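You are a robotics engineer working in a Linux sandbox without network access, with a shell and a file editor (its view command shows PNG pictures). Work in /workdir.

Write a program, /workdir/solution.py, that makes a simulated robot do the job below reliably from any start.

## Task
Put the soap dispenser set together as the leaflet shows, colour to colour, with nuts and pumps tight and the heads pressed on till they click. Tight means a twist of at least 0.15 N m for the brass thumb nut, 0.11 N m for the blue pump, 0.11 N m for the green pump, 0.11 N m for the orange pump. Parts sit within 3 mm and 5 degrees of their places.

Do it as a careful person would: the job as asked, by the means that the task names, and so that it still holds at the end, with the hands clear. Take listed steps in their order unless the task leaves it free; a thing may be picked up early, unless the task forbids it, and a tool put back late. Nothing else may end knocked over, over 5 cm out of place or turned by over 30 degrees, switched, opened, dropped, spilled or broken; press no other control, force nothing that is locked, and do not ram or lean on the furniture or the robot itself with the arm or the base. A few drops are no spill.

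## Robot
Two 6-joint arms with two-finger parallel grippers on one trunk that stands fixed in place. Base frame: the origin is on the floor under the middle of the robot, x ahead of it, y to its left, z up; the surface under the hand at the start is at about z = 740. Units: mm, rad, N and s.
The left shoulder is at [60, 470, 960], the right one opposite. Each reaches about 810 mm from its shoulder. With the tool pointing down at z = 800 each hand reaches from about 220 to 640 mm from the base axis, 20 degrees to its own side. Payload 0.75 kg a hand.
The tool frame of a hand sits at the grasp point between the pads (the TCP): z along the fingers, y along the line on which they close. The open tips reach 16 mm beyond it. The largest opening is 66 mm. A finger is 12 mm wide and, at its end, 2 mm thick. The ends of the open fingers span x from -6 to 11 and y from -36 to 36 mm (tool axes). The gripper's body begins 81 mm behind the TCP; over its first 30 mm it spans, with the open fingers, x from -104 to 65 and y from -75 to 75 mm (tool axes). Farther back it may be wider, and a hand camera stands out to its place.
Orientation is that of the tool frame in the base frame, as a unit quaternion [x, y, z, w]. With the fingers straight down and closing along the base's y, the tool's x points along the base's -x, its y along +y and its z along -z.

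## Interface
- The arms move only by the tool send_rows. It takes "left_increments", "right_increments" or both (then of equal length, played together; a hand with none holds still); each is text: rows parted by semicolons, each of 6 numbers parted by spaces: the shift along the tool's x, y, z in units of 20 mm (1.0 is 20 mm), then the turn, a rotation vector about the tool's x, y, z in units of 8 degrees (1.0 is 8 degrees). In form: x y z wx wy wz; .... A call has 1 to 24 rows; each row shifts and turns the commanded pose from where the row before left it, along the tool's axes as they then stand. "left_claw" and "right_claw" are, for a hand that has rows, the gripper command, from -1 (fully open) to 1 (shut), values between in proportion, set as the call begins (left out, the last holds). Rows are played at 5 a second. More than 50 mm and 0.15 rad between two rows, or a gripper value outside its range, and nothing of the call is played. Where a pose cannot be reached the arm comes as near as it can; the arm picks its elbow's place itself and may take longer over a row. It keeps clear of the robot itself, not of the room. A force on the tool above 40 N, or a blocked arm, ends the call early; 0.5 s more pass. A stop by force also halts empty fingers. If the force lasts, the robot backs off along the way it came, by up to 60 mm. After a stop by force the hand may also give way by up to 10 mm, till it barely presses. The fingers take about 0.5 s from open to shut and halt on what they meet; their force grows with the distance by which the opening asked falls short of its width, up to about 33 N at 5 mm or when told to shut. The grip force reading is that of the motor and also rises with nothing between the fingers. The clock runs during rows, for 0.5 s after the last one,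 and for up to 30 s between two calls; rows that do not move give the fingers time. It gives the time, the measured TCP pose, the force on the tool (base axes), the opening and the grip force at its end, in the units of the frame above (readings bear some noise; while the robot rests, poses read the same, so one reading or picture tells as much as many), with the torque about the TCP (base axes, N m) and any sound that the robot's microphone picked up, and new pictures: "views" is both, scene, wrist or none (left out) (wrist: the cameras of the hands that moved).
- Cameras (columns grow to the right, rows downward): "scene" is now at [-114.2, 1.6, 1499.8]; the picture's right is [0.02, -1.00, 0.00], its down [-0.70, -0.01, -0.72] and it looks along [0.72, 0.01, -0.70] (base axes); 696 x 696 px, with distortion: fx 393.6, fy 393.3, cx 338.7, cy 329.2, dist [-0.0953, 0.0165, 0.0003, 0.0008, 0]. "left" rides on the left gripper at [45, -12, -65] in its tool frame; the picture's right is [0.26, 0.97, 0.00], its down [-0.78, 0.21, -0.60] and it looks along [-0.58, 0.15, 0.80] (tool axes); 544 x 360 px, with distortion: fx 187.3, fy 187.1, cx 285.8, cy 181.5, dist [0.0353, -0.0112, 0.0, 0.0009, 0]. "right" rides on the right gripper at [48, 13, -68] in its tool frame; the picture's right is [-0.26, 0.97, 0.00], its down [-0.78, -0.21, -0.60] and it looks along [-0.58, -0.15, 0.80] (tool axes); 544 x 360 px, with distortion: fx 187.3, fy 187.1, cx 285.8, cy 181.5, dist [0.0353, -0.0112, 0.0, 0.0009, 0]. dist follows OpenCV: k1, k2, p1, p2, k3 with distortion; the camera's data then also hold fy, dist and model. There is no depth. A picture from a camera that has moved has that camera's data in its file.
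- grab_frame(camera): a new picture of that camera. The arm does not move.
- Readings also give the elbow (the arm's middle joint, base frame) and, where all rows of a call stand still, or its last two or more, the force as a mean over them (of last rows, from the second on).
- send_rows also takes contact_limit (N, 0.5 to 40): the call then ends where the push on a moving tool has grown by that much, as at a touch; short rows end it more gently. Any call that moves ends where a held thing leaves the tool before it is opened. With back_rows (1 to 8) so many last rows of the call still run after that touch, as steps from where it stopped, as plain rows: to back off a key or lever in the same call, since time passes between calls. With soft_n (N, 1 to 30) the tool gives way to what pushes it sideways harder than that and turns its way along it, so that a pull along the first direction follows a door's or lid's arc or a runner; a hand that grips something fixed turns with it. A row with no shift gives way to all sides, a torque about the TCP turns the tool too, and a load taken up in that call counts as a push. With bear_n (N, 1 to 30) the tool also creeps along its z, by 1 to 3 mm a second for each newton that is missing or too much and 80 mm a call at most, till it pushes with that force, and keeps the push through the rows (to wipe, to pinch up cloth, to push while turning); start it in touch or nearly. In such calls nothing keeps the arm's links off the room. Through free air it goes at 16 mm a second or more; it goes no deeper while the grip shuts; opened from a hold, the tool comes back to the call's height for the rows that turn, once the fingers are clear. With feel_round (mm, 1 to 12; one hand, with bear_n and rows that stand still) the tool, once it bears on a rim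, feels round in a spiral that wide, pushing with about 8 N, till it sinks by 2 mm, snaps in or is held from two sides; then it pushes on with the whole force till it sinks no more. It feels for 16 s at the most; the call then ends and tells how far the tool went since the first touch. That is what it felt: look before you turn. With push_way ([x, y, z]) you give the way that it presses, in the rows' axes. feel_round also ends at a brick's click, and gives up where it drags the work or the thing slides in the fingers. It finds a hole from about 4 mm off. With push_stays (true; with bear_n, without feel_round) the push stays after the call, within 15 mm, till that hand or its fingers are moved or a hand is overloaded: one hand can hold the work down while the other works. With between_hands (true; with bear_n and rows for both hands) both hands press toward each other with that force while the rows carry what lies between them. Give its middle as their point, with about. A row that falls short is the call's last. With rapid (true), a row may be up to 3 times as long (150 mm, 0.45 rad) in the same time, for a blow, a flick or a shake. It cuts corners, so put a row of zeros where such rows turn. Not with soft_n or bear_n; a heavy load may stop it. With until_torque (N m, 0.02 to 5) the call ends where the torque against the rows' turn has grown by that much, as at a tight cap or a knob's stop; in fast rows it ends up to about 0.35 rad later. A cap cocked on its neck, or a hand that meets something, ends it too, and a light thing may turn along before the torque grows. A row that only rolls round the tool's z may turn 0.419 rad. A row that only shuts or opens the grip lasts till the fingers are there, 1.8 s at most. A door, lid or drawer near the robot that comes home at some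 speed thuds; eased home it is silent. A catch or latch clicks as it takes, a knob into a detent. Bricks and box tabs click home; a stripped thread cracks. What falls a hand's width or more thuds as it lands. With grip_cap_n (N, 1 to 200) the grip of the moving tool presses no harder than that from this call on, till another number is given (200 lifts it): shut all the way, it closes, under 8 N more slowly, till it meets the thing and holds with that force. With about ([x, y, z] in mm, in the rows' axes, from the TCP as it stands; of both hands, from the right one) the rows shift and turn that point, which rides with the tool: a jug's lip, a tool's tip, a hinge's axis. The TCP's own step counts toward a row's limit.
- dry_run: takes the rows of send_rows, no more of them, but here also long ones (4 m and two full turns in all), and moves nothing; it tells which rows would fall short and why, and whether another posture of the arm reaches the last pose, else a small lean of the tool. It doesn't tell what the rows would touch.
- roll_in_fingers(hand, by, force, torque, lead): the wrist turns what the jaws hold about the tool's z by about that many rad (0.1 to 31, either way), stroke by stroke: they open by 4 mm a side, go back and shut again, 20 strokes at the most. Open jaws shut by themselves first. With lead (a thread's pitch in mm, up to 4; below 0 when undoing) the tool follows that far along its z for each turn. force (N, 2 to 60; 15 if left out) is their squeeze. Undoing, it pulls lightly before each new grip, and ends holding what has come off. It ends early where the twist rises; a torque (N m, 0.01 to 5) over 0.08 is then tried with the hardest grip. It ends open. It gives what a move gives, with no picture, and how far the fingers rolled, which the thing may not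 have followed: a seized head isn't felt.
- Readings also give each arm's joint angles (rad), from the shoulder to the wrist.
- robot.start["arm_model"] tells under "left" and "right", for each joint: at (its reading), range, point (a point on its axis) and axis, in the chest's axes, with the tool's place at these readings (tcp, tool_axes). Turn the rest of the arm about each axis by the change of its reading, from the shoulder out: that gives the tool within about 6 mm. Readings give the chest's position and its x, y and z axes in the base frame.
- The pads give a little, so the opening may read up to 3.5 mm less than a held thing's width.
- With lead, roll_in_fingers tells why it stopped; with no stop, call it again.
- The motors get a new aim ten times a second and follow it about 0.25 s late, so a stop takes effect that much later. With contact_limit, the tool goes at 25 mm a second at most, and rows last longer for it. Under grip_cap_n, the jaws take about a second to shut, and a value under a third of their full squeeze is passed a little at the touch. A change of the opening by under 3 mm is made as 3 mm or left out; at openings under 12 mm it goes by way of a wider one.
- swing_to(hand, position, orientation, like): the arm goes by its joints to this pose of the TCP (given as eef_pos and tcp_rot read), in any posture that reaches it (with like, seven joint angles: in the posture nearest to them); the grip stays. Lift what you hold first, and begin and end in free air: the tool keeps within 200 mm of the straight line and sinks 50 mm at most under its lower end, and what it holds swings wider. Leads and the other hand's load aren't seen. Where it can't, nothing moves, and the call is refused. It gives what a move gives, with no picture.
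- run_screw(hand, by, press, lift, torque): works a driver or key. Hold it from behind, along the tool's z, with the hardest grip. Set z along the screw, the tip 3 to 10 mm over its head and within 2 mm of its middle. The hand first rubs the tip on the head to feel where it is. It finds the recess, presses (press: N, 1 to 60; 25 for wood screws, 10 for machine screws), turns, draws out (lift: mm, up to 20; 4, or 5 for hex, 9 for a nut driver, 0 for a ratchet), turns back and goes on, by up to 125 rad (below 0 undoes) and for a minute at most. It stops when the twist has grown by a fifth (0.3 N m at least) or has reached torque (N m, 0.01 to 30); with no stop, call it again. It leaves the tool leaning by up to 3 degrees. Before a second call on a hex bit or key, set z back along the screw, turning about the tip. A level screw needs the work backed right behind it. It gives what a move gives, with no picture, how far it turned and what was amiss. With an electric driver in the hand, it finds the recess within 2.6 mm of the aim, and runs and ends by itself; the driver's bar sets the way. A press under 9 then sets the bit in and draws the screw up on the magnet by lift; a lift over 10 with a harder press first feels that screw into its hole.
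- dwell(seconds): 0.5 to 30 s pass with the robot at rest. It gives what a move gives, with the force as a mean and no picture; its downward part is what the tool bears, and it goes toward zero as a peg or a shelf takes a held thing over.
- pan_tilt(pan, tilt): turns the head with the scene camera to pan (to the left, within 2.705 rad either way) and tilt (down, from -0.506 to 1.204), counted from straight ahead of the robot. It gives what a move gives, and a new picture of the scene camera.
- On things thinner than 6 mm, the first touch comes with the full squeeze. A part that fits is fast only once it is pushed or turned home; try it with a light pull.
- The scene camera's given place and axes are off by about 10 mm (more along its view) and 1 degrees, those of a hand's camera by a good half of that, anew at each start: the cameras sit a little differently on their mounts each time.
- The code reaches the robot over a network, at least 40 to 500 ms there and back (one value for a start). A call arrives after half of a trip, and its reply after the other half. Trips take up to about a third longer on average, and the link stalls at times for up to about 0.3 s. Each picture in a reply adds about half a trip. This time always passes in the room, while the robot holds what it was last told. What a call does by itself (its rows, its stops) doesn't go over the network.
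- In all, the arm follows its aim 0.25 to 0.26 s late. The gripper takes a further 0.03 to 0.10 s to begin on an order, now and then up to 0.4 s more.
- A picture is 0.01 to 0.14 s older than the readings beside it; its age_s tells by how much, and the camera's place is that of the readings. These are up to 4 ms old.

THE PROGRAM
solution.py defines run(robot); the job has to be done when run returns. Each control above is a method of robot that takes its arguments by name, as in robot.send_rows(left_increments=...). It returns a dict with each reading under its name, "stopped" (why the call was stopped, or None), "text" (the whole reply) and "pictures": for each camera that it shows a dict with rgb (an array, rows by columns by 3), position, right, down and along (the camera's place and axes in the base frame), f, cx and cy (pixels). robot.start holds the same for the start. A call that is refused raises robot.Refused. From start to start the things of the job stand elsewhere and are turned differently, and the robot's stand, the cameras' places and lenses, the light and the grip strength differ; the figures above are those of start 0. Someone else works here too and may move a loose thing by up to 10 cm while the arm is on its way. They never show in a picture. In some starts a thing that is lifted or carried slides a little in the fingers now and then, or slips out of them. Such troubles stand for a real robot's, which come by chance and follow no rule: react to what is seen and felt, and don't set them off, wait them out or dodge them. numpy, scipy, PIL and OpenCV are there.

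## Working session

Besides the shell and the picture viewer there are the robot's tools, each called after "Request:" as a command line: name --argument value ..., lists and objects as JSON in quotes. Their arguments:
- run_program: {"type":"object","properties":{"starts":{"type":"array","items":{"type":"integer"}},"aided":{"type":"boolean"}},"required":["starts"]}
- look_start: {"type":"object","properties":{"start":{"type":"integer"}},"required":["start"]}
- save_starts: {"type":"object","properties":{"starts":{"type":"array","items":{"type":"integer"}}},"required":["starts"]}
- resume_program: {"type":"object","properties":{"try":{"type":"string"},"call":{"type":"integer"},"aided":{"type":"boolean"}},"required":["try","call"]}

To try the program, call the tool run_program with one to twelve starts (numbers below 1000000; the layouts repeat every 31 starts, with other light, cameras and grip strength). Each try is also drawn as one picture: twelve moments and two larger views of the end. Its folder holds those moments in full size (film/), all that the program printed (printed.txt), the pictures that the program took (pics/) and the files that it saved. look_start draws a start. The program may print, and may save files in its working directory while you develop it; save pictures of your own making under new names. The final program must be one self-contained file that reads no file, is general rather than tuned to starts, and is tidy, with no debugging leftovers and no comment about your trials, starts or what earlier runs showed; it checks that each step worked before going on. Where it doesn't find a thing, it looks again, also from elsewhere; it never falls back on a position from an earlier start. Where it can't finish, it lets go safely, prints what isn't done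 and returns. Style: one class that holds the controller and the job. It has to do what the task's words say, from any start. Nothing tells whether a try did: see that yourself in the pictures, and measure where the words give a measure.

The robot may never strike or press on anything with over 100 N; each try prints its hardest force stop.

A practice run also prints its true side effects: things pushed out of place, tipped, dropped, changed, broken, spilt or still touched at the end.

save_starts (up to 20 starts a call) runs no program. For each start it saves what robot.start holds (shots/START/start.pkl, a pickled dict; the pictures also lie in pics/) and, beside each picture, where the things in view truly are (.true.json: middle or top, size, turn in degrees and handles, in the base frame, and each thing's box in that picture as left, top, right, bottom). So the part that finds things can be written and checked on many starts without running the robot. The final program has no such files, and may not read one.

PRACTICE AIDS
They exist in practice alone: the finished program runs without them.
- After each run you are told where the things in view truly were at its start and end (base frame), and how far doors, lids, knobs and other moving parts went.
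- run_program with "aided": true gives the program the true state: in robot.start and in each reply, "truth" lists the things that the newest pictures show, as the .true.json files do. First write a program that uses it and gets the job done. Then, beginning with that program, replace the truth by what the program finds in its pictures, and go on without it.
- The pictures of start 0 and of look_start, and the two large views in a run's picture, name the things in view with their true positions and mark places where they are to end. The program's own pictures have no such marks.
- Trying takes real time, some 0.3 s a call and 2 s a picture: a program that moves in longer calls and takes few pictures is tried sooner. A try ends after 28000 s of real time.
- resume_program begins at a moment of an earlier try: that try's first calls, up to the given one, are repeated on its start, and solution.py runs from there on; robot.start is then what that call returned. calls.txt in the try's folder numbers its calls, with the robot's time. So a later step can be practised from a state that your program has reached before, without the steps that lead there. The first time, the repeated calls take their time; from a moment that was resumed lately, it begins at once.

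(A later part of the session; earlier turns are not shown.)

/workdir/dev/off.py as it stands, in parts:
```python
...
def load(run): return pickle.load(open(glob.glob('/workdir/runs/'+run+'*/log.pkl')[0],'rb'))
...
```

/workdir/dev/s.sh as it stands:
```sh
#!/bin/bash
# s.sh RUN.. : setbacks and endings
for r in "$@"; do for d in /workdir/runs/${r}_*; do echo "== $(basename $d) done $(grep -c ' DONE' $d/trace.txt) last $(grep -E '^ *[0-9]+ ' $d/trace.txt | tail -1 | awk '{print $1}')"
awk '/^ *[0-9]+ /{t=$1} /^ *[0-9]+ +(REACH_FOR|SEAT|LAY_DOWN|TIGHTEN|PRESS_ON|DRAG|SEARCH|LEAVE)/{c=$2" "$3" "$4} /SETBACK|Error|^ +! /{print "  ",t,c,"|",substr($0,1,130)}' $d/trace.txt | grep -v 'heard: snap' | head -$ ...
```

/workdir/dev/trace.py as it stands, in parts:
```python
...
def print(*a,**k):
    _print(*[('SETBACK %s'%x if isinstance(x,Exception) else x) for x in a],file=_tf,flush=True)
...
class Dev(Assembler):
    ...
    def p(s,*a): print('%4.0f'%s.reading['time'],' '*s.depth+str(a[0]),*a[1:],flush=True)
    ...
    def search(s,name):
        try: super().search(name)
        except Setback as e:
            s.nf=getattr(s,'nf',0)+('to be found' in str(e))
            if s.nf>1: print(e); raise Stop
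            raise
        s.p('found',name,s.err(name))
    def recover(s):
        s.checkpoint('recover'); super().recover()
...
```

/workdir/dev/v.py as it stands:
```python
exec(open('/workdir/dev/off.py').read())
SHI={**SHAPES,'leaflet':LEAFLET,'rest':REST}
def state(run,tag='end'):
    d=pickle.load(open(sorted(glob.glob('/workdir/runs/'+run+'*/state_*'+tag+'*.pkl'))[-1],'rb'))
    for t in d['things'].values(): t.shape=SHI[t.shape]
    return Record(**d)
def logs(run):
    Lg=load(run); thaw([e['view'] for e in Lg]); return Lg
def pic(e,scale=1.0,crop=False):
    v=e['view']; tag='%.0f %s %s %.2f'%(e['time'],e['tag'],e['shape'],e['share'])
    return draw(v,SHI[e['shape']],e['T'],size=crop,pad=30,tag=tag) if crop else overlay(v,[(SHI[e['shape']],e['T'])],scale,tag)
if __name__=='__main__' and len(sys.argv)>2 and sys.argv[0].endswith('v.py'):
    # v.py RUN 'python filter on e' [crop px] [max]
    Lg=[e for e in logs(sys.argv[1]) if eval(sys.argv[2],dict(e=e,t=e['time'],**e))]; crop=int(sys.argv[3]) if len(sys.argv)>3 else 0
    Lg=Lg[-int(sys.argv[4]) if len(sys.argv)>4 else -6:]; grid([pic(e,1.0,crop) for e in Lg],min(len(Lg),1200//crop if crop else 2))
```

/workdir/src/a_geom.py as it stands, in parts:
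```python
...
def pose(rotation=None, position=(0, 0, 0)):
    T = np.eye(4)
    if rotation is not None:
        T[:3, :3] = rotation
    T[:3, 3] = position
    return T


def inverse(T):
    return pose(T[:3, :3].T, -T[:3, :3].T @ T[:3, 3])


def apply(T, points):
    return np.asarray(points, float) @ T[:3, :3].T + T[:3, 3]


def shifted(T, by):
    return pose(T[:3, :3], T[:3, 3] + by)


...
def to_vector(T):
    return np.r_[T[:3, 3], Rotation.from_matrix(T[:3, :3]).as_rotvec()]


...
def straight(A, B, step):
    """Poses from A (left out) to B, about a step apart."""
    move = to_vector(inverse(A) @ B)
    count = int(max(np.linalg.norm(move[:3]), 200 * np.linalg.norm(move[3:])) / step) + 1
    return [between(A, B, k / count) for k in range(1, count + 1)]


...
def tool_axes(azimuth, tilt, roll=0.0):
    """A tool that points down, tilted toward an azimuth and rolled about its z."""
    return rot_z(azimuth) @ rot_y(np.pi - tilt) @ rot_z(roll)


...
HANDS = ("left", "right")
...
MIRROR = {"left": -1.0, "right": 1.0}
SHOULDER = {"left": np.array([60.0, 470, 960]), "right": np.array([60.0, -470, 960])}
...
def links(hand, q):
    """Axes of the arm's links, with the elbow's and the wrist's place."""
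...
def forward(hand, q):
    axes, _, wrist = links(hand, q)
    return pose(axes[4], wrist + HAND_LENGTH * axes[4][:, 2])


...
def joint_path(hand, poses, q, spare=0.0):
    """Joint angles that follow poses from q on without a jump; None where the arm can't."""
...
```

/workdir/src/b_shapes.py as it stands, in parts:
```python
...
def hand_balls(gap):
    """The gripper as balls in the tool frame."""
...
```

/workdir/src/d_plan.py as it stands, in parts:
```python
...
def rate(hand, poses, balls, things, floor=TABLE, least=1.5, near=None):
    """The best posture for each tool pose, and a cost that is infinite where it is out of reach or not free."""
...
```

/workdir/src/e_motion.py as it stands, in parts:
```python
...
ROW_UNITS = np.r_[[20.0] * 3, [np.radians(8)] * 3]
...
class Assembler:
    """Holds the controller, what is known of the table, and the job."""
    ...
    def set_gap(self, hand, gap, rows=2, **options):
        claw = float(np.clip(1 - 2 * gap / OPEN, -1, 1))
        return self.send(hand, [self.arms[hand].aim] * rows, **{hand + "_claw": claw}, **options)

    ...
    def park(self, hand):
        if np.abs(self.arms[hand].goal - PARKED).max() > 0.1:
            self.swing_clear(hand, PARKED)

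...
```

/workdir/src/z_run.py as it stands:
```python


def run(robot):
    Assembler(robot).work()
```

Request:
run_program --starts '[78,79,80,81,82,83,84,85]' --aided true

```text
start 78: the program ran to its end; ended at 2139 s after 1208 calls; force stops 0; side effects: none; picture: runs/055_start78/film.png
truly, at the start (base frame, mm): neck bar middle [272.0, -81.0, 759.0], turned -93.0 degrees; blue dispenser bottle middle [402.0, 275.0, 800.0], turned -149.0 degrees; green dispenser bottle middle [366.0, 156.0, 800.0], turned 126.0 degrees; orange dispenser bottle middle [388.0, 382.0, 800.0], turned 163.0 degrees; brass thumb nut middle [555.0, 19.0, 748.0], turned -32.0 degrees; brass thumb nut middle [460.0, 168.0, 748.0], turned 114.0 degrees; blue pump middle [621.0, -175.0, 753.0], turned 171.0 degrees; blue pump head middle [381.0, -154.0, 751.0], turned 27.0 degrees; green pump head middle [276.0, -425.0, 751.0], turned -147.0 degrees; orange pump middle [610.0, -88.0, 754.0], turned 89.0 degrees; orange pump head middle [240.0, -298.0, 751.0], turned 32.0 degrees; peg board middle [348.0, -410.0, 752.0], turned -90.0 degrees; dispenser stand middle [468.0, -100.0, 803.0], turned -90.0 degrees; bar rest middle [272.0, -81.0, 748.0], turned -93.0 degrees; pump holder middle [522.0, -477.0, 794.0], turned -58.0 degrees
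truly, at the end (base frame, mm): neck bar middle [483.0, -102.0, 850.0], turned -96.0 degrees; blue dispenser bottle middle [490.0, -18.0, 810.0], turned -95.0 degrees; green dispenser bottle middle [481.0, -102.0, 810.0], turned 86.0 degrees; orange dispenser bottle middle [473.0, -186.0, 810.0], turned 87.0 degrees; brass thumb nut middle [468.0, -244.0, 862.0], turned -33.0 degrees; brass thumb nut middle [495.0, 41.0, 862.0], turned 38.0 degrees; blue pump middle [490.0, -18.0, 826.0], turned -55.0 degrees; blue pump head middle [479.0, -17.0, 893.0], turned -93.0 degrees; green pump middle [481.0, -102.0, 826.0], turned 8.0 degrees; green pump head middle [469.0, -101.0, 893.0], turned -95.0 degrees; orange pump middle [473.0, -186.0, 826.0], turned 87.0 degrees; orange pump head middle [462.0, -185.0, 893.0], turned -96.0 degrees; pump holder middle [522.0, -477.0, 794.0], turned -58.0 degrees; peg board middle [348.0, -410.0, 752.0], turned -90.0 degrees
12 done; real 2491

start 79: the program ran to its end; ended at 1957 s after 1035 calls; force stops 0; side effects: none; picture: runs/055_start79/film.png
truly, at the start (base frame, mm): neck bar middle [292.0, -13.0, 759.0], turned -93.0 degrees; blue dispenser bottle middle [663.0, 298.0, 800.0], turned -132.0 degrees; green dispenser bottle middle [454.0, 237.0, 800.0], turned 99.0 degrees; orange dispenser bottle middle [475.0, 379.0, 800.0], turned 148.0 degrees; brass thumb nut middle [273.0, 192.0, 748.0], turned -32.0 degrees; brass thumb nut middle [256.0, 388.0, 748.0], turned -22.0 degrees; blue pump middle [604.0, -341.0, 754.0], turned -174.0 degrees; blue pump head middle [257.0, -277.0, 751.0], turned 17.0 degrees; green pump middle [398.0, -473.0, 754.0], turned 88.0 degrees; green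 pump head middle [538.0, -475.0, 751.0], turned -56.0 degrees; orange pump middle [269.0, -446.0, 754.0], turned -99.0 degrees; orange pump head middle [588.0, -132.0, 751.0], turned -71.0 degrees; bar rest middle [292.0, -13.0, 748.0], turned -93.0 degrees; dispenser stand middle [468.0, 0.0, 803.0], turned -90.0 degrees; pump holder middle [530.0, -288.0, 794.0], turned -95.0 degrees; peg board middle [348.0, -310.0, 752.0], turned -90.0 degrees
truly, at the end (base frame, mm): neck bar middle [456.0, -4.0, 850.0], turned -94.0 degrees; blue dispenser bottle middle [459.0, 81.0, 810.0], turned -91.0 degrees; green dispenser bottle middle [455.0, -2.0, 810.0], turned 86.0 degrees; orange dispenser bottle middle [450.0, -88.0, 810.0], turned 88.0 degrees; brass thumb nut middle [447.0, -146.0, 862.0], turned 18.0 degrees; brass thumb nut middle [464.0, 140.0, 862.0], turned 68.0 degrees; blue pump middle [459.0, 81.0, 826.0], turned -8.0 degrees; blue pump head middle [448.0, 82.0, 893.0], turned -93.0 degrees; green pump middle [455.0, -2.0, 826.0], turned 24.0 degrees; green pump head middle [443.0, -2.0, 894.0], turned -93.0 degrees; orange pump middle [450.0, -88.0, 826.0], turned 79.0 degrees; orange pump head middle [438.0, -88.0, 893.0], turned -91.0 degrees
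12 done; real 2346

start 80: the program ran to its end; ended at 2045 s after 1107 calls; force stops 0; side effects: none; picture: runs/055_start80/film.png
truly, at the start (base frame, mm): neck bar middle [298.0, 85.0, 759.0], turned -92.0 degrees; blue dispenser bottle middle [345.0, 590.0, 800.0], turned -177.0 degrees; green dispenser bottle middle [286.0, 306.0, 800.0], turned -24.0 degrees; orange dispenser bottle middle [498.0, 563.0, 800.0], turned -61.0 degrees; brass thumb nut middle [368.0, 422.0, 748.0], turned 103.0 degrees; brass thumb nut middle [616.0, 378.0, 748.0], turned 24.0 degrees; blue pump middle [313.0, -348.0, 755.0], turned 54.0 degrees; blue pump head middle [260.0, -121.0, 751.0], turned 121.0 degrees; green pump middle [610.0, 55.0, 754.0], turned 113.0 degrees; green pump head middle [366.0, -9.0, 751.0], turned -174.0 degrees; orange pump middle [434.0, -104.0, 754.0], turned -40.0 degrees; orange pump head middle [450.0, -388.0, 751.0], turned -15.0 degrees; bar rest middle [298.0, 85.0, 748.0], turned -92.0 degrees; peg board middle [348.0, -210.0, 752.0], turned -90.0 degrees; dispenser stand middle [468.0, 100.0, 803.0], turned -90.0 degrees; pump holder middle [488.0, -220.0, 794.0], turned -90.0 degrees
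truly, at the end (base frame, mm): neck bar middle [457.0, 99.0, 850.0], turned -90.0 degrees; blue dispenser bottle middle [456.0, 186.0, 810.0], turned 87.0 degrees; green dispenser bottle middle [456.0, 100.0, 810.0], turned -88.0 degrees; orange dispenser bottle middle [456.0, 14.0, 810.0], turned -92.0 degrees; brass thumb nut middle [457.0, 243.0, 862.0], turned -79.0 degrees; brass thumb nut middle [456.0, -43.0, 862.0], turned -102.0 degrees; blue pump middle [456.0, 186.0, 826.0], turned 8.0 degrees; blue pump head middle [444.0, 186.0, 893.0], turned -90.0 degrees; green pump middle [456.0, 100.0, 826.0], turned 28.0 degrees; green pump head middle [445.0, 99.0, 893.0], turned -89.0 degrees; orange pump middle [456.0, 14.0, 826.0], turned -30.0 degrees; orange pump head middle [444.0, 15.0, 893.0], turned -91.0 degrees
12 done; real 2343

start 81: the program ran to its end; ended at 2060 s after 1078 calls; force stops 0; side effects: none; picture: runs/055_start81/film.png
truly, at the start (base frame, mm): neck bar middle [307.0, 119.0, 759.0], turned -91.0 degrees; blue dispenser bottle middle [537.0, 522.0, 800.0], turned -100.0 degrees; green dispenser bottle middle [572.0, 344.0, 800.0], turned -139.0 degrees; orange dispenser bottle middle [342.0, 412.0, 800.0], turned 72.0 degrees; brass thumb nut middle [541.0, 154.0, 748.0], turned 137.0 degrees; brass thumb nut middle [473.0, 376.0, 748.0], turned 87.0 degrees; blue pump middle [598.0, -280.0, 754.0], turned 55.0 degrees; blue pump head middle [238.0, 24.0, 751.0], turned 156.0 degrees; green pump middle [414.0, -56.0, 754.0], turned 101.0 degrees; green pump head middle [302.0, -314.0, 751.0], turned 4.0 degrees; orange pump middle [600.0, 114.0, 754.0], turned -123.0 degrees; orange pump head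 middle [383.0, 111.0, 751.0], turned -102.0 degrees; peg board middle [325.0, -191.0, 752.0], turned -91.0 degrees; bar rest middle [307.0, 119.0, 748.0], turned -91.0 degrees; dispenser stand middle [468.0, 150.0, 803.0], turned -90.0 degrees; pump holder middle [563.0, -155.0, 794.0], turned -99.0 degrees
truly, at the end (base frame, mm): neck bar middle [466.0, 152.0, 850.0], turned -89.0 degrees; blue dispenser bottle middle [465.0, 236.0, 810.0], turned -91.0 degrees; green dispenser bottle middle [465.0, 151.0, 810.0], turned -92.0 degrees; orange dispenser bottle middle [468.0, 65.0, 810.0], turned 89.0 degrees; brass thumb nut middle [467.0, 8.0, 862.0], turned 178.0 degrees; brass thumb nut middle [465.0, 294.0, 862.0], turned 111.0 degrees; blue pump middle [465.0, 236.0, 826.0], turned 67.0 degrees; blue pump head middle [453.0, 236.0, 893.0], turned -90.0 degrees; green pump middle [465.0, 151.0, 826.0], turned 61.0 degrees; green pump head middle [454.0, 151.0, 893.0], turned -90.0 degrees; orange pump middle [468.0, 65.0, 826.0], turned 50.0 degrees; orange pump head middle [456.0, 66.0, 893.0], turned -91.0 degrees
12 done; real 2371

start 82: the program ran to its end; ended at 1927 s after 1069 calls; force stops 0; side effects: none; picture: runs/055_start82/film.png
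truly, at the start (base frame, mm): neck bar middle [382.0, 14.0, 759.0], turned -96.0 degrees; blue dispenser bottle middle [556.0, 173.0, 800.0], turned -19.0 degrees; green dispenser bottle middle [632.0, 68.0, 800.0], turned 125.0 degrees; orange dispenser bottle middle [448.0, 326.0, 800.0], turned -92.0 degrees; brass thumb nut middle [411.0, 210.0, 748.0], turned 124.0 degrees; brass thumb nut middle [539.0, 264.0, 748.0], turned -29.0 degrees; blue pump middle [652.0, -328.0, 754.0], turned -161.0 degrees; blue pump head middle [314.0, -326.0, 751.0], turned 27.0 degrees; green pump middle [456.0, -391.0, 754.0], turned 104.0 degrees; green pump head middle [482.0, -529.0, 751.0], turned 117.0 degrees; orange pump middle [317.0, -472.0, 754.0], turned 154.0 degrees; orange pump head middle [437.0, -220.0, 751.0], turned 176.0 degrees; bar rest middle [382.0, 14.0, 748.0], turned -96.0 degrees; pump holder middle [538.0, -370.0, 794.0], turned -90.0 degrees; peg board middle [398.0, -360.0, 752.0], turned -90.0 degrees; dispenser stand middle [518.0, -50.0, 803.0], turned -90.0 degrees
truly, at the end (base frame, mm): neck bar middle [516.0, -48.0, 850.0], turned -89.0 degrees; blue dispenser bottle middle [514.0, 35.0, 810.0], turned -88.0 degrees; green dispenser bottle middle [515.0, -49.0, 810.0], turned 91.0 degrees; orange dispenser bottle middle [516.0, -134.0, 810.0], turned -91.0 degrees; brass thumb nut middle [517.0, -193.0, 862.0], turned 133.0 degrees; brass thumb nut middle [514.0, 93.0, 862.0], turned -51.0 degrees; blue pump middle [514.0, 35.0, 826.0], turned 30.0 degrees; blue pump head middle [502.0, 35.0, 893.0], turned -88.0 degrees; green pump middle [515.0, -49.0, 826.0], turned 0.0 degrees; green pump head middle [503.0, -49.0, 894.0],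 turned -89.0 degrees; orange pump middle [516.0, -134.0, 826.0], turned 97.0 degrees; orange pump head middle [505.0, -134.0, 893.0], turned -90.0 degrees; pump holder middle [538.0, -370.0, 794.0], turned -90.0 degrees; peg board middle [398.0, -360.0, 752.0], turned -90.0 degrees
12 done; real 2294

start 83: the program ran to its end; ended at 2625 s after 1342 calls; force stops 0; side effects: none; picture: runs/055_start83/film.png
truly, at the start (base frame, mm): neck bar middle [359.0, 157.0, 759.0], turned -109.0 degrees; blue dispenser bottle middle [572.0, 389.0, 800.0], turned 70.0 degrees; green dispenser bottle middle [507.0, 636.0, 800.0], turned 125.0 degrees; orange dispenser bottle middle [420.0, 446.0, 800.0], turned 108.0 degrees; brass thumb nut middle [606.0, 288.0, 748.0], turned 30.0 degrees; brass thumb nut middle [582.0, 538.0, 748.0], turned 175.0 degrees; blue pump middle [615.0, -245.0, 754.0], turned -62.0 degrees; blue pump head middle [505.0, -335.0, 751.0], turned 1.0 degrees; green pump middle [607.0, 54.0, 754.0], turned 75.0 degrees; green pump head middle [483.0, -170.0, 750.0], turned -100.0 degrees; orange pump middle [629.0, -57.0, 754.0], turned 45.0 degrees; orange pump head middle [381.0, -105.0, 751.0], turned 63.0 degrees; peg board middle [384.0, -210.0, 752.0], turned -68.0 degrees; pump holder middle [538.0, -170.0, 794.0], turned -90.0 degrees; bar rest middle [359.0, 157.0, 748.0], turned -109.0 degrees; dispenser stand middle [518.0, 150.0, 803.0], turned -90.0 degrees
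truly, at the end (base frame, mm): neck bar middle [506.0, 149.0, 850.0], turned -94.0 degrees; blue dispenser bottle middle [513.0, 233.0, 810.0], turned 87.0 degrees; green dispenser bottle middle [506.0, 149.0, 810.0], turned 85.0 degrees; orange dispenser bottle middle [499.0, 64.0, 810.0], turned 86.0 degrees; brass thumb nut middle [495.0, 6.0, 862.0], turned 78.0 degrees; brass thumb nut middle [516.0, 291.0, 862.0], turned 128.0 degrees; blue pump middle [513.0, 233.0, 826.0], turned -75.0 degrees; blue pump head middle [501.0, 234.0, 894.0], turned -95.0 degrees; green pump middle [506.0, 149.0, 826.0], turned 9.0 degrees; green pump head middle [495.0, 150.0, 893.0], turned -93.0 degrees; orange pump middle [499.0, 64.0, 826.0], turned -40.0 degrees; orange pump head middle [487.0, 64.0, 893.0], turned -94.0 degrees
12 done; real 2769

start 84: the program ran to its end; ended at 2197 s after 1080 calls; force stops 0; side effects: none; picture: runs/055_start84/film.png
truly, at the start (base frame, mm): neck bar middle [341.0, 84.0, 759.0], turned -81.0 degrees; blue dispenser bottle middle [300.0, 387.0, 800.0], turned 23.0 degrees; green dispenser bottle middle [372.0, 297.0, 800.0], turned -83.0 degrees; orange dispenser bottle middle [526.0, 350.0, 800.0], turned 118.0 degrees; brass thumb nut middle [408.0, 413.0, 748.0], turned 174.0 degrees; brass thumb nut middle [557.0, 164.0, 748.0], turned 80.0 degrees; blue pump middle [274.0, -293.0, 753.0], turned 170.0 degrees; blue pump head middle [357.0, -216.0, 763.0], turned 147.0 degrees; green pump middle [359.0, -381.0, 754.0], turned -11.0 degrees; green pump head middle [464.0, -357.0, 751.0], turned -84.0 degrees; orange pump middle [604.0, -129.0, 754.0], turned -87.0 degrees; orange pump head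 middle [253.0, -193.0, 751.0], turned -172.0 degrees; peg board middle [379.0, -215.0, 752.0], turned -101.0 degrees; pump holder middle [513.0, -184.0, 794.0], turned -107.0 degrees; bar rest middle [341.0, 84.0, 748.0], turned -81.0 degrees; dispenser stand middle [468.0, 100.0, 803.0], turned -90.0 degrees
truly, at the end (base frame, mm): neck bar middle [463.0, 102.0, 850.0], turned -89.0 degrees; blue dispenser bottle middle [461.0, 186.0, 810.0], turned -91.0 degrees; green dispenser bottle middle [464.0, 103.0, 810.0], turned -86.0 degrees; orange dispenser bottle middle [464.0, 17.0, 810.0], turned 92.0 degrees; brass thumb nut middle [460.0, 245.0, 862.0], turned 132.0 degrees; brass thumb nut middle [466.0, -41.0, 862.0], turned 68.0 degrees; blue pump middle [461.0, 186.0, 826.0], turned -90.0 degrees; blue pump head middle [449.0, 186.0, 893.0], turned -90.0 degrees; green pump middle [464.0, 103.0, 826.0], turned 13.0 degrees; green pump head middle [452.0, 102.0, 893.0], turned -88.0 degrees; orange pump middle [464.0, 17.0, 826.0], turned 1.0 degrees; orange pump head middle [452.0, 16.0, 893.0], turned -88.0 degrees
12 done; real 2470

start 85: the program ran to its end; ended at 1067 s after 524 calls; force stops 0; side effects: none; picture: runs/055_start85/film.png
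truly, at the start (base frame, mm): neck bar middle [318.0, -23.0, 759.0], turned -115.0 degrees; blue dispenser bottle middle [570.0, -11.0, 800.0], turned -83.0 degrees; green dispenser bottle middle [609.0, 209.0, 800.0], turned -106.0 degrees; orange dispenser bottle middle [442.0, 243.0, 800.0], turned -13.0 degrees; brass thumb nut middle [612.0, -94.0, 748.0], turned 154.0 degrees; brass thumb nut middle [342.0, 199.0, 748.0], turned 67.0 degrees; blue pump middle [374.0, -466.0, 754.0], turned 17.0 degrees; blue pump head middle [261.0, -326.0, 751.0], turned 105.0 degrees; green pump middle [549.0, -466.0, 754.0], turned -40.0 degrees; green pump head middle [418.0, -401.0, 751.0], turned 156.0 degrees; orange pump middle [470.0, -366.0, 753.0], turned -18.0 degrees; orange pump head middle [514.0, -516.0, 751.0], turned -111.0 degrees; bar rest middle [318.0, -23.0, 748.0], turned -115.0 degrees; dispenser stand middle [468.0, 0.0, 803.0], turned -90.0 degrees; peg board middle [404.0, -300.0, 752.0], turned -117.0 degrees; pump holder middle [524.0, -372.0, 794.0], turned -117.0 degrees
truly, at the end (base frame, mm): neck bar middle [463.0, 2.0, 850.0], turned -89.0 degrees; blue dispenser bottle middle [463.0, 85.0, 810.0], turned -92.0 degrees; green dispenser bottle middle [465.0, 1.0, 810.0], turned -90.0 degrees; orange dispenser bottle middle [465.0, -84.0, 810.0], turned 91.0 degrees; brass thumb nut middle [466.0, -142.0, 862.0], turned 39.0 degrees; brass thumb nut middle [462.0, 144.0, 862.0], turned 36.0 degrees; blue pump middle [374.0, -466.0, 754.0], turned 17.0 degrees; blue pump head middle [261.0, -326.0, 751.0], turned 105.0 degrees; green pump middle [549.0, -466.0, 754.0], turned -40.0 degrees; green pump head middle [418.0, -401.0,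 751.0], turned 156.0 degrees; orange pump middle [470.0, -366.0, 753.0], turned -18.0 degrees; orange pump head middle [514.0, -516.0, 751.0], turned -111.0 degrees; pump holder middle [524.0, -372.0, 794.0], turned -117.0 degrees
6 done; real 1288
```

```bash
cd /workdir && N=12 dev/s.sh 055 | cut -c1-220; tail -40 runs/055_start85/trace.txt | cut -c1-200
```

```text
== 055_start78 done 12 last 2137
   776 REACH_FOR left nut | SETBACK the fingers miss the left nut
   1472 REACH_FOR green pump | SETBACK there is no room to take the green pump that way
   1661 REACH_FOR orange pump | SETBACK there is no room to take the orange pump that way
== 055_start79 done 12 last 1954
   784 REACH_FOR right nut | SETBACK the right arm stopped: out of reach
   796 REACH_FOR right nut | SETBACK the right arm stopped: out of reach
   1186 REACH_FOR blue pump | SETBACK there is no room to take the blue pump that way
== 055_start80 done 12 last 2042
   1330 REACH_FOR green pump | SETBACK the green pump isn't as it was
== 055_start81 done 12 last 2056
   842 REACH_FOR right nut | SETBACK the left arm can't follow its way
== 055_start82 done 12 last 1924
   1306 REACH_FOR green pump | SETBACK there is no room to take the green pump that way
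== 055_start83 done 12 last 2621
   1998 LEAVE left orange | SETBACK the orange pump doesn't seem to sit right
== 055_start84 done 12 last 2193
   2092 REACH_FOR orange head | SETBACK the right arm stopped: out of reach
== 055_start85 done 6 last 1056
   1035 REACH_FOR blue pump | SETBACK the right arm stopped: out of reach
   1038 REACH_FOR blue pump | SETBACK the right arm stopped: out of reach
   1041 REACH_FOR blue pump | SETBACK the right arm stopped: out of reach
   1044 REACH_FOR blue pump | SETBACK the right arm stopped: out of reach
   1047 REACH_FOR blue pump | SETBACK the right arm stopped: out of reach
   1050 REACH_FOR blue pump | SETBACK the right arm stopped: out of reach
   1053 REACH_FOR blue pump | SETBACK the right arm stopped: out of reach
   1056 REACH_FOR blue pump | SETBACK the right arm stopped: out of reach
 738  grip 0.80/0.2 gap 24.5 d [-0.   0.   0.1] [-0.  0.  0.] err [ 4.1 -2.   0.6] l0/2
 738  refit stand 0.75/0.6 d [-0.3  0.2 -0.4] err [ 6.2 -1.1 -1.2] l0/0
 741  grip 0.77/0.3 gap 24.5 d [ 0.1  0.1 -0.2] [-0.  0.  0.] err [ 3.7 -1.6  1.1] l0/2
 741  refit stand 0.70/0.6 d [-0.  -0.4  0.6] err [ 6.1 -1.5 -0.7] l0/0
 743  peck [-2.2  6.6  7. ]
 749  peck [-2.1 -1.   1.4]
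 752  LEAVE right right nut
 756   refit stand 0.74/0.6 d [ 0.9  0.7 -1.2] err [ 7.  -0.7 -1.9] l0/0
 756   refit right nut 0.85/0.3 d [-1.8 -1.2  1.7] err [ 4.6 -1.7  0.2] l2/0
 756 TIGHTEN right nut
 756  REACH_FOR right nut right c2 w24 tilt0 e1.14 turn-189
 761   refit stand 0.82/0.2 d [-1.2 -0.1  1.9] err [ 5.7 -0.7  0. ] l0/0
 761   refit right nut 0.86/-0.1 d [ 2.4  1.  -1. ] err [ 4.8 -0.8 -0.4] l0/0
 763   refit stand 0.78/0.2 d [ 0.1 -0.  -0.2] err [ 5.7 -0.7 -0.1] l0/0
 763   refit right nut 0.90/0.1 d [-0.   0.2 -0.6] err [ 4.8 -0.6 -1. ] l0/0
 998  turn -93/-189 0.06 gap 23.8/10 [ -0.5  -0.  122. ] yaw 129.0 tilt 0 stand [463.0, 1.0] -89.0 
1008  turn -4/-46 0.2 gap 23.4/15 [ -0.5  -0.  122. ] yaw 129.0 tilt 0 stand [463.0, 1.0] -89.0 
1017  turn -4/-46 0.2 gap 23.4/16 [ -0.5  -0.  122. ] yaw 128.0 tilt 0 stand [464.0, 1.0] -89.0 
1018  LEAVE right right nut
1022   refit stand 0.78/0.2 d [ 0.2  0.3 -0.7] err [ 5.9 -0.6 -0.1] l0/0
1022   refit right nut 0.81/0.2 d [ 0.   0.  -2.4] err [ 4.9  0.  -2.5] l1/0
1022 DONE right nut [ -0.5  -0.  122. ] yaw 128.0 tilt 0 stand [464.0, 1.0] -89.0 bottle  real 1256
1022 REACH_FOR blue pump right c6 w30 tilt30 e2.66
1035  refit blue pump 0.94/-0.1 d [-0.4 -0.6 -1.7] err [ 2.4 -1.4 -0.9] l88/88
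SETBACK the right arm stopped: out of reach
1038 RECOVER
SETBACK the right arm stopped: out of reach
1041 RECOVER
SETBACK the right arm stopped: out of reach
1044 RECOVER
SETBACK the right arm stopped: out of reach
1047 RECOVER
SETBACK the right arm stopped: out of reach
1050 RECOVER
SETBACK the right arm stopped: out of reach
1053 RECOVER
SETBACK the right arm stopped: out of reach
1056 RECOVER
SETBACK the right arm stopped: out of reach
Not done: the right arm stopped: out of reach; not fitted: blue pump, green pump, orange pump, blue head, green head, orange head
```

```bash
cd /workdir && tail -22 runs/055_start85/calls.txt | cut -c1-400 | head -12; grep -n "out of reach" runs/055_start85/calls.txt | head -3 | cut -c1-900; ls runs/055_start85/; sed -n 60,279p src/a_geom.py | grep -n "JOINT_\|def postures\|def joint_path" 
```

```text
503 1044.3 s send_rows
504 1045.6 s send_rows
505 1046.5 s swing_to
506 1047.3 s send_rows
507 1048.6 s send_rows
508 1049.5 s swing_to
509 1050.4 s send_rows
510 1051.7 s send_rows
511 1052.5 s swing_to
512 1053.4 s send_rows
513 1054.7 s send_rows
514 1055.6 s swing_to
calls.txt
film
film.png
log.pkl
pics
printed.txt
solution.py
state_00189.7_fit_orange_bottle.pkl
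state_00189.7_keep_in_reach_blue_head.pkl
state_00189.7_keep_in_reach_blue_pump.pkl
state_00189.7_keep_in_reach_green_head.pkl
state_00189.7_keep_in_reach_green_pump.pkl
state_00189.7_keep_in_reach_left_nut.pkl
state_00189.7_keep_in_reach_orange_head.pkl
state_00189.7_keep_in_reach_orange_pump.pkl
state_00189.7_keep_in_reach_right_nut.pkl
state_00259.3_fit_green_bottle.pkl
state_00293.6_fit_blue_bottle.pkl
state_00331.2_fit_neck_bar.pkl
state_00398.0_fit_left_nut.pkl
state_00715.9_fit_right_nut.pkl
state_01022.4_fit_blue_pump.pkl
state_01037.6_recover.pkl
state_01041.1_recover.pkl
state_01044.3_recover.pkl
state_01047.3_recover.pkl
state_01050.4_recover.pkl
state_01053.4_recover.pkl
state_01056.5_recover.pkl
state_01062.6_rest_arms_.pkl
state_01067.0_end.pkl
state_01067.0_rest_arms_.pkl
trace.txt
65:JOINT_LOW = np.array([-3.0, -1.7, 0.36, -2.95, -1.75, -2.97])
66:JOINT_HIGH = np.array([3.0, 1.17, 2.9, 2.95, 2.1, 2.97])
67:JOINT_SPARE = np.array([0, 0.04, 0.08, 0.04, 0.05, 0.04])
115:def postures(hand, poses, low=JOINT_LOW, high=JOINT_HIGH):
136:def joint_path(hand, poses, q, spare=0.0):
139:    low, high = np.minimum(JOINT_LOW - spare, q - 0.005), np.maximum(JOINT_HIGH + spare, q + 0.005)
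```

```bash
cd /workdir && sed -n 60,175p src/a_geom.py; python - <<'E'
exec(open('/workdir/dev/v.py').read().split("if __name__")[0])
np.set_printoptions(suppress=True,precision=3,linewidth=200)
for tag in ('01037.6','01041.1','01056.5'):
    s=state('055_start85',tag); a=s.arms['right']; print(tag,'goal',a.goal,'aim',a.aim,'off',a.offset, forward('right',a.goal)[:3,3])
print(s.trying, [ (m.q) for m in s.failed])
E
sed -n 484,500p runs/055_start85/calls.txt
```

```text
def to_pose(v):
    """The pose of a shift and a rotation vector."""
    return pose(cv2.Rodrigues(np.array(v[3:6], float))[0], v[:3])


def to_vector(T):
    return np.r_[T[:3, 3], Rotation.from_matrix(T[:3, :3]).as_rotvec()]


def nudged(T, v):
    """T shifted and turned about its own origin, both in base axes."""
    return pose(to_pose(v)[:3, :3] @ T[:3, :3], T[:3, 3] + v[:3])


def turned_about(T, point, angle):
    """T turned about the vertical through a point."""
    return pose(rot_z(angle), point - rot_z(angle) @ point) @ T


def between(A, B, share):
    turn = to_vector(inverse(A) @ B)[3:] * share
    return pose(A[:3, :3] @ to_pose(np.r_[0, 0, 0, turn])[:3, :3],
                A[:3, 3] + share * (B[:3, 3] - A[:3, 3]))


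def straight(A, B, step):
    """Poses from A (left out) to B, about a step apart."""
    move = to_vector(inverse(A) @ B)
    count = int(max(np.linalg.norm(move[:3]), 200 * np.linalg.norm(move[3:])) / step) + 1
    return [between(A, B, k / count) for k in range(1, count + 1)]


def unit(v):
    return v / (np.linalg.norm(v, axis=-1, keepdims=True) + 1e-12)


def wrap(angle, period=2 * np.pi):
    return (angle + period / 2) % period - period / 2


def heading(T):
    return np.arctan2(T[1, 0], T[0, 0])


def lean(T):
    """Degrees between a pose's z axis and the vertical."""
    return np.degrees(np.arccos(np.clip(T[2, 2], -1, 1)))


def tool_axes(azimuth, tilt, roll=0.0):
    """A tool that points down, tilted toward an azimuth and rolled about its z."""
    return rot_z(azimuth) @ rot_y(np.pi - tilt) @ rot_z(roll)


# -------------------------------------------------------------- kinematics

HANDS = ("left", "right")
OTHER = {"left": "right", "right": "left"}
MIRROR = {"left": -1.0, "right": 1.0}
SHOULDER = {"left": np.array([60.0, 470, 960]), "right": np.array([60.0, -470, 960])}
UPPER_ARM = np.array([60.0, 0, 300])
FOREARM, HAND_LENGTH = 300.0, 199.7
JOINT_LOW = np.array([-3.0, -1.7, 0.36, -2.95, -1.75, -2.97])
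JOINT_HIGH = np.array([3.0, 1.17, 2.9, 2.95, 2.1, 2.97])
JOINT_SPARE = np.array([0, 0.04, 0.08, 0.04, 0.05, 0.04])


def links(hand, q):
    """Axes of the arm's links, with the elbow's and the wrist's place."""
    s = MIRROR[hand]
    waist = rot_z(s * q[0])
    upper = waist @ rot_y(q[1])
    fore = upper @ rot_y(q[2])
    rolled = fore @ rot_z(s * q[3])
    bent = rolled @ rot_y(q[4])
    elbow = SHOULDER[hand] + upper @ UPPER_ARM
    return (upper, fore, rolled, bent, bent @ rot_z(s * q[5])), elbow, elbow + FOREARM * fore[:, 2]


def forward(hand, q):
    axes, _, wrist = links(hand, q)
    return pose(axes[4], wrist + HAND_LENGTH * axes[4][:, 2])


def joint_lines(hand, q):
    """A point on each joint's axis, and its direction."""
    (upper, fore, rolled, bent, _), elbow, wrist = links(hand, q)
    s = MIRROR[hand]
    return (np.array([SHOULDER[hand], SHOULDER[hand], elbow, wrist, wrist, wrist]),
            np.array([s * UP, upper[:, 1], upper[:, 1], s * fore[:, 2], rolled[:, 1], s * bent[:, 2]]))


def jacobian(hand, q, point):
    places, axes = joint_lines(hand, q)
    return np.vstack([np.cross(axes, point - places).T, axes.T])


def gravity_torque(hand, q):
    """N m that the arm's own weight puts on each joint."""
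    (upper, fore, _, bent, tool), elbow, wrist = links(hand, q)
    places, axes = joint_lines(hand, q)
    torque = np.zeros(6)
    for joints, mass, centre in ((2, 0.79, SHOULDER[hand] + upper @ [21, 0, 206]),
                                 (3, 0.32, elbow + 106 * fore[:, 2]),
                                 (4, 0.41, elbow + 251 * fore[:, 2]),
                                 (5, 0.12, wrist + 47 * bent[:, 2]),
                                 (6, 0.60, wrist + tool @ [-22, 0, 120])):
        arm = centre - places[:joints]
        torque[:joints] += 0.00981 * mass * (axes[:joints, 1] * arm[:, 0] - axes[:joints, 0] * arm[:, 1])
    return torque


def postures(hand, poses, low=JOINT_LOW, high=JOINT_HIGH):
    """Joint angles for many tool poses, shaped (pose, wrist flip, joint); NaN where out of reach."""
01037.6 goal [-0.364  0.155  2.683  1.597  0.406  0.996] aim [-0.34   0.148  2.68   1.548  0.421  1.009] off [-0.024 -0.002  0.     0.05  -0.013 -0.013] [ 323.644 -486.17   786.378]
01041.1 goal [-0.411  0.062  2.694  1.371  0.433  1.195] aim [-0.387  0.056  2.691  1.322  0.447  1.208] off [-0.024 -0.002  0.     0.05  -0.013 -0.013] [ 316.579 -492.335  803.441]
01056.5 goal [-0.446  0.012  2.699  1.254  0.46   1.286] aim [-0.422  0.006  2.696  1.205  0.475  1.299] off [-0.024 -0.002  0.     0.05  -0.013 -0.013] [ 311.198 -496.664  812.394]
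None [array([-0.327,  0.282,  2.662,  1.901,  0.421,  0.722])]
484 1012.3 s send_rows
485 1013.5 s send_rows
486 1015.1 s send_rows
487 1016.6 s send_rows
488 1017.7 s send_rows
489 1018.5 s swing_to
490 1020.3 s send_rows
491 1021.5 s send_rows
492 1022.4 s send_rows
493 1030.5 s send_rows
494 1032.5 s swing_to
495 1034.6 s swing_to
496 1035.4 s send_rows
497 1037.6 s send_rows
498 1038.9 s send_rows
499 1039.8 s swing_to
500 1041.1 s send_rows
```

```bash
cd /workdir && cat > dev/t37.py <<'E'
exec(open('/workdir/dev/v.py').read().split("if __name__")[0])
import re,os
np.set_printoptions(suppress=True,precision=2,linewidth=200)
for d in sorted(glob.glob('/workdir/runs/05[2-9]*')+glob.glob('/workdir/runs/049*')):
    if not os.path.exists(d+'/trace.txt'): continue
    L=open(d+'/trace.txt').read().split('\n'); last=None
    for i,l in enumerate(L):
        m=re.match(r'SETBACK the (\w+) arm (stopped: out of reach|can.t follow)',l)
        if m and 'RECOVER' in L[i+1] and 'RECOVER' not in L[i-1]:
            t=int(L[i+1].split()[0]); f=[f for f in glob.glob(d+'/state_*recover.pkl') if abs(float(os.path.basename(f)[6:13])-t)<1]
            if not f: continue
            s=pickle.load(open(f[0],'rb')); a=s['arms'][m[1]]; T=forward(m[1],a.goal)
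            ctx=[x for x in L[:i] if re.search(r'[A-Z]{4}',x)][-1]
            print(os.path.basename(d),m[1][0],m[2][-12:],a.goal-a.offset,T[:3,3].round(),ctx.strip()[:60])
E
python dev/t37.py; grep -rhoi ".\{60\}out of reach.\{100\}" runs/0[0-4]*/printed.txt | sort | uniq | head -8
```

```text
049_start31 l can't follow [-0.03  0.98  0.97  1.11  1.65  1.1 ] [583. 312. 901.] 527 LAY_DOWN left c2 w22 tilt70 e0.96
049_start31 l can't follow [-0.03  0.98  0.97  1.11  1.65  1.1 ] [583. 312. 901.] 537 LAY_DOWN left c2 w22 tilt70 e0.96
049_start31 l can't follow [-0.03  0.98  0.97  1.11  1.65  1.1 ] [583. 312. 901.] 542 LAY_DOWN left c2 w22 tilt70 e0.96
049_start31 l can't follow [-0.03  0.98  0.97  1.11  1.65  1.1 ] [583. 312. 901.] 546 LAY_DOWN left c2 w22 tilt70 e0.96
049_start31 l can't follow [-0.03  0.98  0.97  1.11  1.65  1.1 ] [583. 312. 901.] 551 LAY_DOWN left c2 w22 tilt70 e0.96
049_start31 l can't follow [-0.03  0.98  0.97  1.11  1.65  1.1 ] [583. 312. 901.] 555 LAY_DOWN left c2 w22 tilt70 e0.96
049_start31 l can't follow [-0.03  0.98  0.97  1.11  1.65  1.1 ] [583. 312. 901.] 560 LAY_DOWN left c2 w22 tilt70 e0.96
049_start31 l can't follow [-0.03  0.98  0.97  1.11  1.65  1.1 ] [583. 312. 901.] 593 LAY_DOWN left c2 w22 tilt70 e0.96
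049_start31 l can't follow [-0.03  0.98  0.97  1.11  1.65  1.1 ] [583. 312. 901.] 604 LAY_DOWN left c2 w22 tilt70 e0.96
049_start31 l can't follow [-0.03  0.98  0.97  1.11  1.65  1.1 ] [583. 312. 901.] 608 LAY_DOWN left c2 w22 tilt70 e0.96
049_start31 l can't follow [-0.03  0.98  0.97  1.11  1.65  1.1 ] [583. 312. 901.] 613 LAY_DOWN left c2 w22 tilt70 e0.96
049_start31 l can't follow [-0.03  0.98  0.97  1.11  1.65  1.1 ] [583. 312. 901.] 618 LAY_DOWN left c2 w22 tilt70 e0.96
049_start31 l can't follow [-0.03  0.98  0.97  1.11  1.65  1.1 ] [583. 312. 901.] 622 LAY_DOWN left c2 w22 tilt70 e0.96
049_start31 l can't follow [-0.03  0.98  0.97  1.11  1.65  1.1 ] [583. 312. 901.] 627 LAY_DOWN left c2 w22 tilt70 e0.96
049_start34 l can't follow [ 1.02  1.02  0.59 -0.55  1.4   1.33] [473.   1. 880.] 1377  REACH_FOR green pump left c9 w30 tilt31 e0.56 turn-132
049_start37 r can't follow [ 0.63  0.63  1.37  0.49  0.96 -1.36] [458. -81. 873.] 1854  REACH_FOR orange pump right c10 w30 tilt30 e1.41 turn-
049_start37 r out of reach [ 0.33  0.29  2.65 -1.55 -0.8   0.24] [ 243. -256.  808.] 1951 REACH_FOR blue head right c5 w26 tilt49 e2.59
049_start38 r can't follow [ 0.77  1.05  0.81 -0.14  0.85  0.94] [545. -27. 784.] 188 REACH_FOR orange pump right c13 w30 tilt25 e0.70
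049_start43 r can't follow [ 0.8   0.97  0.6   0.08  1.5  -1.37] [460. -41. 881.] 710  REACH_FOR right nut right c5 w24 tilt5 e0.62 turn-189
049_start43 r can't follow [ 0.31  1.13  0.49  0.36  1.63 -2.09] [ 579. -234.  833.] 1008 REACH_FOR blue pump right c8 w30 tilt22 e0.66
052_start62 r can't follow [ 0.9   1.02  0.57 -0.32  0.92  0.56] [535.  52. 908.] 1890  REACH_FOR green head right c7 w26 tilt40 e0.58 turn-44
052_start62 r can't follow [ 0.49  0.9   0.59  0.67  1.33 -1.17] [556. -67. 967.] 2007  REACH_FOR orange head right c5 w26 tilt40 e0.59 turn-9
052_start62 r can't follow [ 0.83  1.06  0.41 -0.36  1.32  0.86] [549. -29. 910.] 2017  REACH_FOR orange head right c8 w26 tilt30 e0.58 turn-7
052_start66 l out of reach [ 1.26  0.77  1.39 -0.8   0.8  -1.3 ] [333. -32. 808.] 1592 REACH_FOR green pump left c5 w30 tilt35 e1.35
052_start67 l can't follow [ 1.08  1.    0.6  -0.62  1.31  1.25] [461. -34. 909.] 2510  REACH_FOR orange head left c7 w26 tilt40 e0.68 turn112
052_start70 r can't follow [ 0.49  1.03  0.64 -0.2   1.39  0.27] [ 616. -208.  837.] 1722 REACH_FOR green pump right c24 w4 tilt12 e0.62
052_start70 r can't follow [ 0.78  0.89  0.82  0.35  0.89 -0.68] [501.  53. 908.] 2640  REACH_FOR blue head right c6 w26 tilt40 e0.77 turn-72
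054_start68 r out of reach [ 0.34  0.28  2.67 -1.52 -0.79  0.23] [ 240. -256.  808.] 1606 REACH_FOR blue head right c7 w26 tilt49 e2.59
054_start72 l can't follow [ 1.02  0.76  1.64 -2.79  0.75  2.91] [428. -59. 880.] 1436  PEEK left green bottle
054_start73 l can't follow [ 0.98  0.95  0.86  1.    0.84 -1.41] [ 331. -166.  904.] 536 LAY_DOWN left c7 w22 tilt57 e0.88
054_start74 r can't follow [ 0.75  0.99  0.57  0.17  1.51 -1.51] [468. -46. 877.] 759  REACH_FOR right nut right c6 w24 tilt10 e0.63 turn-180
054_start74 l out of reach [ 1.31  0.9   1.1  -0.65  1.54 -0.97] [295.  39. 824.] 1193 REACH_FOR blue pump left c3 w30 tilt40 e1.19
054_start75 r can't follow [ 1.06  1.04  1.11 -1.81  1.13  2.2 ] [517.  12. 888.] 1923  PEEK right orange bottle
054_start76 r out of reach [-0.1   0.34  2.64  1.17  0.78  0.17] [ 246. -362.  774.] 1367 REACH_FOR green pump right c5 w30 tilt40 e2.64
054_start76 r out of reach [0.23 0.13 2.7  1.04 0.45 0.62] [ 244. -354.  779.] 1385 REACH_FOR green pump right c7 w30 tilt22 e2.67
054_start77 l can't follow [ 0.8   0.73  1.07  0.37  0.8  -0.66] [472. -38. 923.] 444  PEEK left stand
055_start79 r out of reach [ 1.23  0.94  1.22  0.46  0.22 -0.6 ] [269. 166. 780.] 774 REACH_FOR right nut right c3 w24 tilt45 e1.02
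055_start79 r out of reach [ 1.25  1.    1.06  0.11  0.37 -0.2 ] [270. 175. 777.] 788 REACH_FOR right nut right c4 w24 tilt40 e0.95
055_start81 l can't follow [ 1.05  1.02  0.45 -0.53  1.59  1.31] [445.  -4. 920.] 838  REACH_FOR right nut left c8 w24 tilt30 e0.52 turn-132
055_start84 r out of reach [ 1.19  0.68  1.68 -0.36  1.42  2.77] [ 254. -185.  790.] 2078 REACH_FOR orange head right c3 w26 tilt40 e1.72
055_start85 r out of reach [-0.34  0.16  2.68  1.55  0.42  1.01] [ 324. -486.  786.] 1022 REACH_FOR blue pump right c6 w30 tilt30 e2.66
```

```bash
cd /workdir && cat > dev/t38.py <<'E'
exec(open('/workdir/dev/off.py').read())
np.set_printoptions(suppress=True,precision=0,linewidth=200)
C=[('right',[0.33,0.29,2.65,-1.55,-0.8,0.24]),('left',[1.26,0.77,1.39,-0.8,0.8,-1.3]),('left',[1.31,0.9,1.1,-0.65,1.54,-0.97]),('right',[-0.1,0.34,2.64,1.17,0.78,0.17]),('right',[0.23,0.13,2.7,1.04,0.45,0.62]),('right',[1.23,0.94,1.22,0.46,0.22,-0.6]),('right',[1.25,1.,1.06,0.11,0.37,-0.2]),('right',[1.19,0.68,1.68,-0.36,1.42,2.77]),('right',[-0.34,0.16,2.68,1.55,0.42,1.01])]
for h,q in C:
    q=np.array(q); T=forward(h,q); _,el,wr=links(h,q); b=hand_balls(40); p=apply(T,b[:,:3])
    deck=np.maximum(p[:,0]-165,p[:,2]-850)-b[:,3]; k=deck.argmin()
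    col=np.linalg.norm(p[:,:2]-SHOULDER[h][:2],axis=1)-b[:,3]; j=col.argmin()
    print(h,'elbow',el,'wrist',wr,'deck %.0f'%deck[k],p[k],b[k],'col %.0f'%col[j],p[j],b[j])
E
python dev/t38.py; grep -n "dry_run" dev/*.py | head -5; ls dev | tr '\n' ' '; cat mk.py
```

```text
right elbow [ 196. -424. 1230.] wrist [ 252. -404.  936.] deck -2 [ 179. -324.  865.] [-10.  64. -86.  17.] col 160 [ 182. -342.  845.] [ 18.  64. -86.  17.]
left elbow [ 137.  230. 1134.] wrist [213.  -7. 967.] deck -9 [177. -19. 847.] [-100.   -8. -123.   21.] col 459 [260.  38. 852.] [-24. -64. -86.  17.]
left elbow [ 130.  207. 1099.] wrist [201. -57. 975.] deck -8 [178. -63. 851.] [-100.   -8. -123.   21.] col 435 [226.  51. 904.] [ 18. -64. -86.  17.]
right elbow [ 216. -486. 1223.] wrist [ 264. -490.  927.] deck 7 [ 188. -414.  852.] [ 18. -64. -86.  17.] col 121 [ 195. -444.  824.] [-24. -64. -86.  17.]
right elbow [ 156. -448. 1250.] wrist [ 245. -427.  964.] deck -4 [ 177. -380.  863.] [ 18. -64. -86.  17.] col 119 [ 185. -417.  847.] [-24. -64. -86.  17.]
right elbow [ 153. -208. 1088.] wrist [236.  27. 922.] deck 7 [188. 104. 827.] [ 18.  64. -86.  17.] col 487 [235.  23. 926.] [   0.    0. -205.   36.]
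right elbow [ 150. -200. 1072.] wrist [233.  52. 931.] deck 6 [188. 124. 832.] [ 18.  64. -86.  17.] col 510 [232.  48. 935.] [   0.    0. -205.   36.]
right elbow [ 147. -252. 1156.] wrist [226. -55. 943.] deck -7 [ 175. -125.  845.] [ 18. -64. -86.  17.] col 312 [ 241. -190.  938.] [-100.   -8. -108.   21.]
right elbow [ 161. -506. 1247.] wrist [ 245. -535.  960.] deck -0 [ 186. -528.  849.] [-100.   -8. -123.   21.] col 118 [ 186. -528.  849.] [-100.   -8. -123.   21.]
dev/e6.py:8:            return robot.dry_run(**{h+'_increments':' '.join('%.5f'%v for v in a)})
ba.py cal.py ctl.py e1.py e10.py e11.py e12.py e13.py e14.py e15.py e16.py e17.py e18.py e19.py e2.py e20.py e21.py e22.py e23.py e24.py e25.py e3.py e4.py e5.py e6.py e7.py e8.py e9.py ed.py f1.py fitk.py fitshape.py getcal.py kin.py lab.py lint.py off.py ortho.py p.py p1.py p2.py p3.py pumps.pkl s.sh s1.py s2.py s3.py sh.py show.py t1.py t10.py t11.py t12.py t13.py t14.py t15.py t16.py t17.py t18.py t19.py t2.py t20.py t21.py t22.py t23.py t24.py t25.py t26.py t27.py t3.py t30.py t31.py t32.py t33.py t34.py t35.py t36.py t37.py t38.py t4.py t5.py t6.py t7.py t8.py t9.py top.py trace.py v.py vis.py w.py w.sh x1.py x2.py x3.py xlib.py #!/usr/bin/env python3
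"""mk.py [KEY=val ...] [from=RUN:tagpart] : builds the traced solution.py;  mk.py final : the plain one"""
import sys,glob,base64,zlib,re
src=''.join(open(f).read() for f in sorted(glob.glob('/workdir/src/[a-y]_*.py')))
if sys.argv[1:]==['final']: open('/workdir/solution.py','w').write(src+open('/workdir/src/z_run.py').read()); sys.exit()
head='\n'; tail=''
for a in sys.argv[1:]:
    k,v=a.split('=',1)
    if k=='from':
        run,tag=v.split(':'); d=glob.glob('/workdir/runs/'+run+'*')[0]; f=sorted(glob.glob(d+'/state_*'+tag+'*.pkl'))[0]; t=float(f.split('state_')[1].split('_')[0])
        calls=[l.split() for l in open(d+'/calls.txt')]; n=[c[0] for c in calls if c[0].isdigit() and abs(float(c[1])-t)<.11]
        print('resume',d.split('/')[-1],'call',n,f.split('/')[-1]); head+='STATE=%r\n'%base64.b64encode(zlib.compress(open(f,'rb').read()))
    elif k=='with': tail+=open(v).read()
    else: head+='%s=%s\n'%(k,v)
open('/workdir/solution.py','w').write(src+head+open('/workdir/dev/trace.py').read()+tail)
```

```bash
cd /workdir && cat > dev/x4.py <<'E'

def run(robot):
    x=Assembler(robot); rng=np.random.default_rng(0); out=[]
    for hand in HANDS:
        x.set_gap(hand,40); x.park(hand)
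    for hand in HANDS:
        T0=forward(hand,x.arms[hand].aim); b=hand_balls(40); n=0
        while n<450:
            P=pose(tool_axes(rng.uniform(-3.14,3.14),rng.uniform(0,1.2),rng.uniform(-3.14,3.14)),(rng.uniform(220,400),-MIRROR[hand]*rng.uniform(-200,640),rng.uniform(750,840)))
            p=apply(P,b[:,:3]); deck=(np.maximum(p[:,0]-165,p[:,2]-850)-b[:,3]).min()
            if not -25<deck<25 or (p[:,2]-b[:,3]).min()<742: continue
            q,c=rate(hand,P[None],b,None)
            if not c[0]<3: continue
            up=shifted(P,[60,0,90]); path=joint_path(hand,straight(T0,up,20)+straight(up,P,20),x.arms[hand].aim)
            if not path: continue
            rows=[to_vector(inverse(a)@c)/ROW_UNITS for a,c in ((T0,up),(up,P))]
            try: r=robot.dry_run(**{hand+'_increments':'; '.join(' '.join('%.5f'%v for v in row) for row in rows)})
            except robot.Refused as e: r={'text':'REFUSED %s'%e}
            out.append((hand,P,path[-1],deck,r['text'])); n+=1
    pickle.dump(out,open('deck.pkl','wb'))
E
./mk.py with=dev/x4.py
```

```text
(no output)
```

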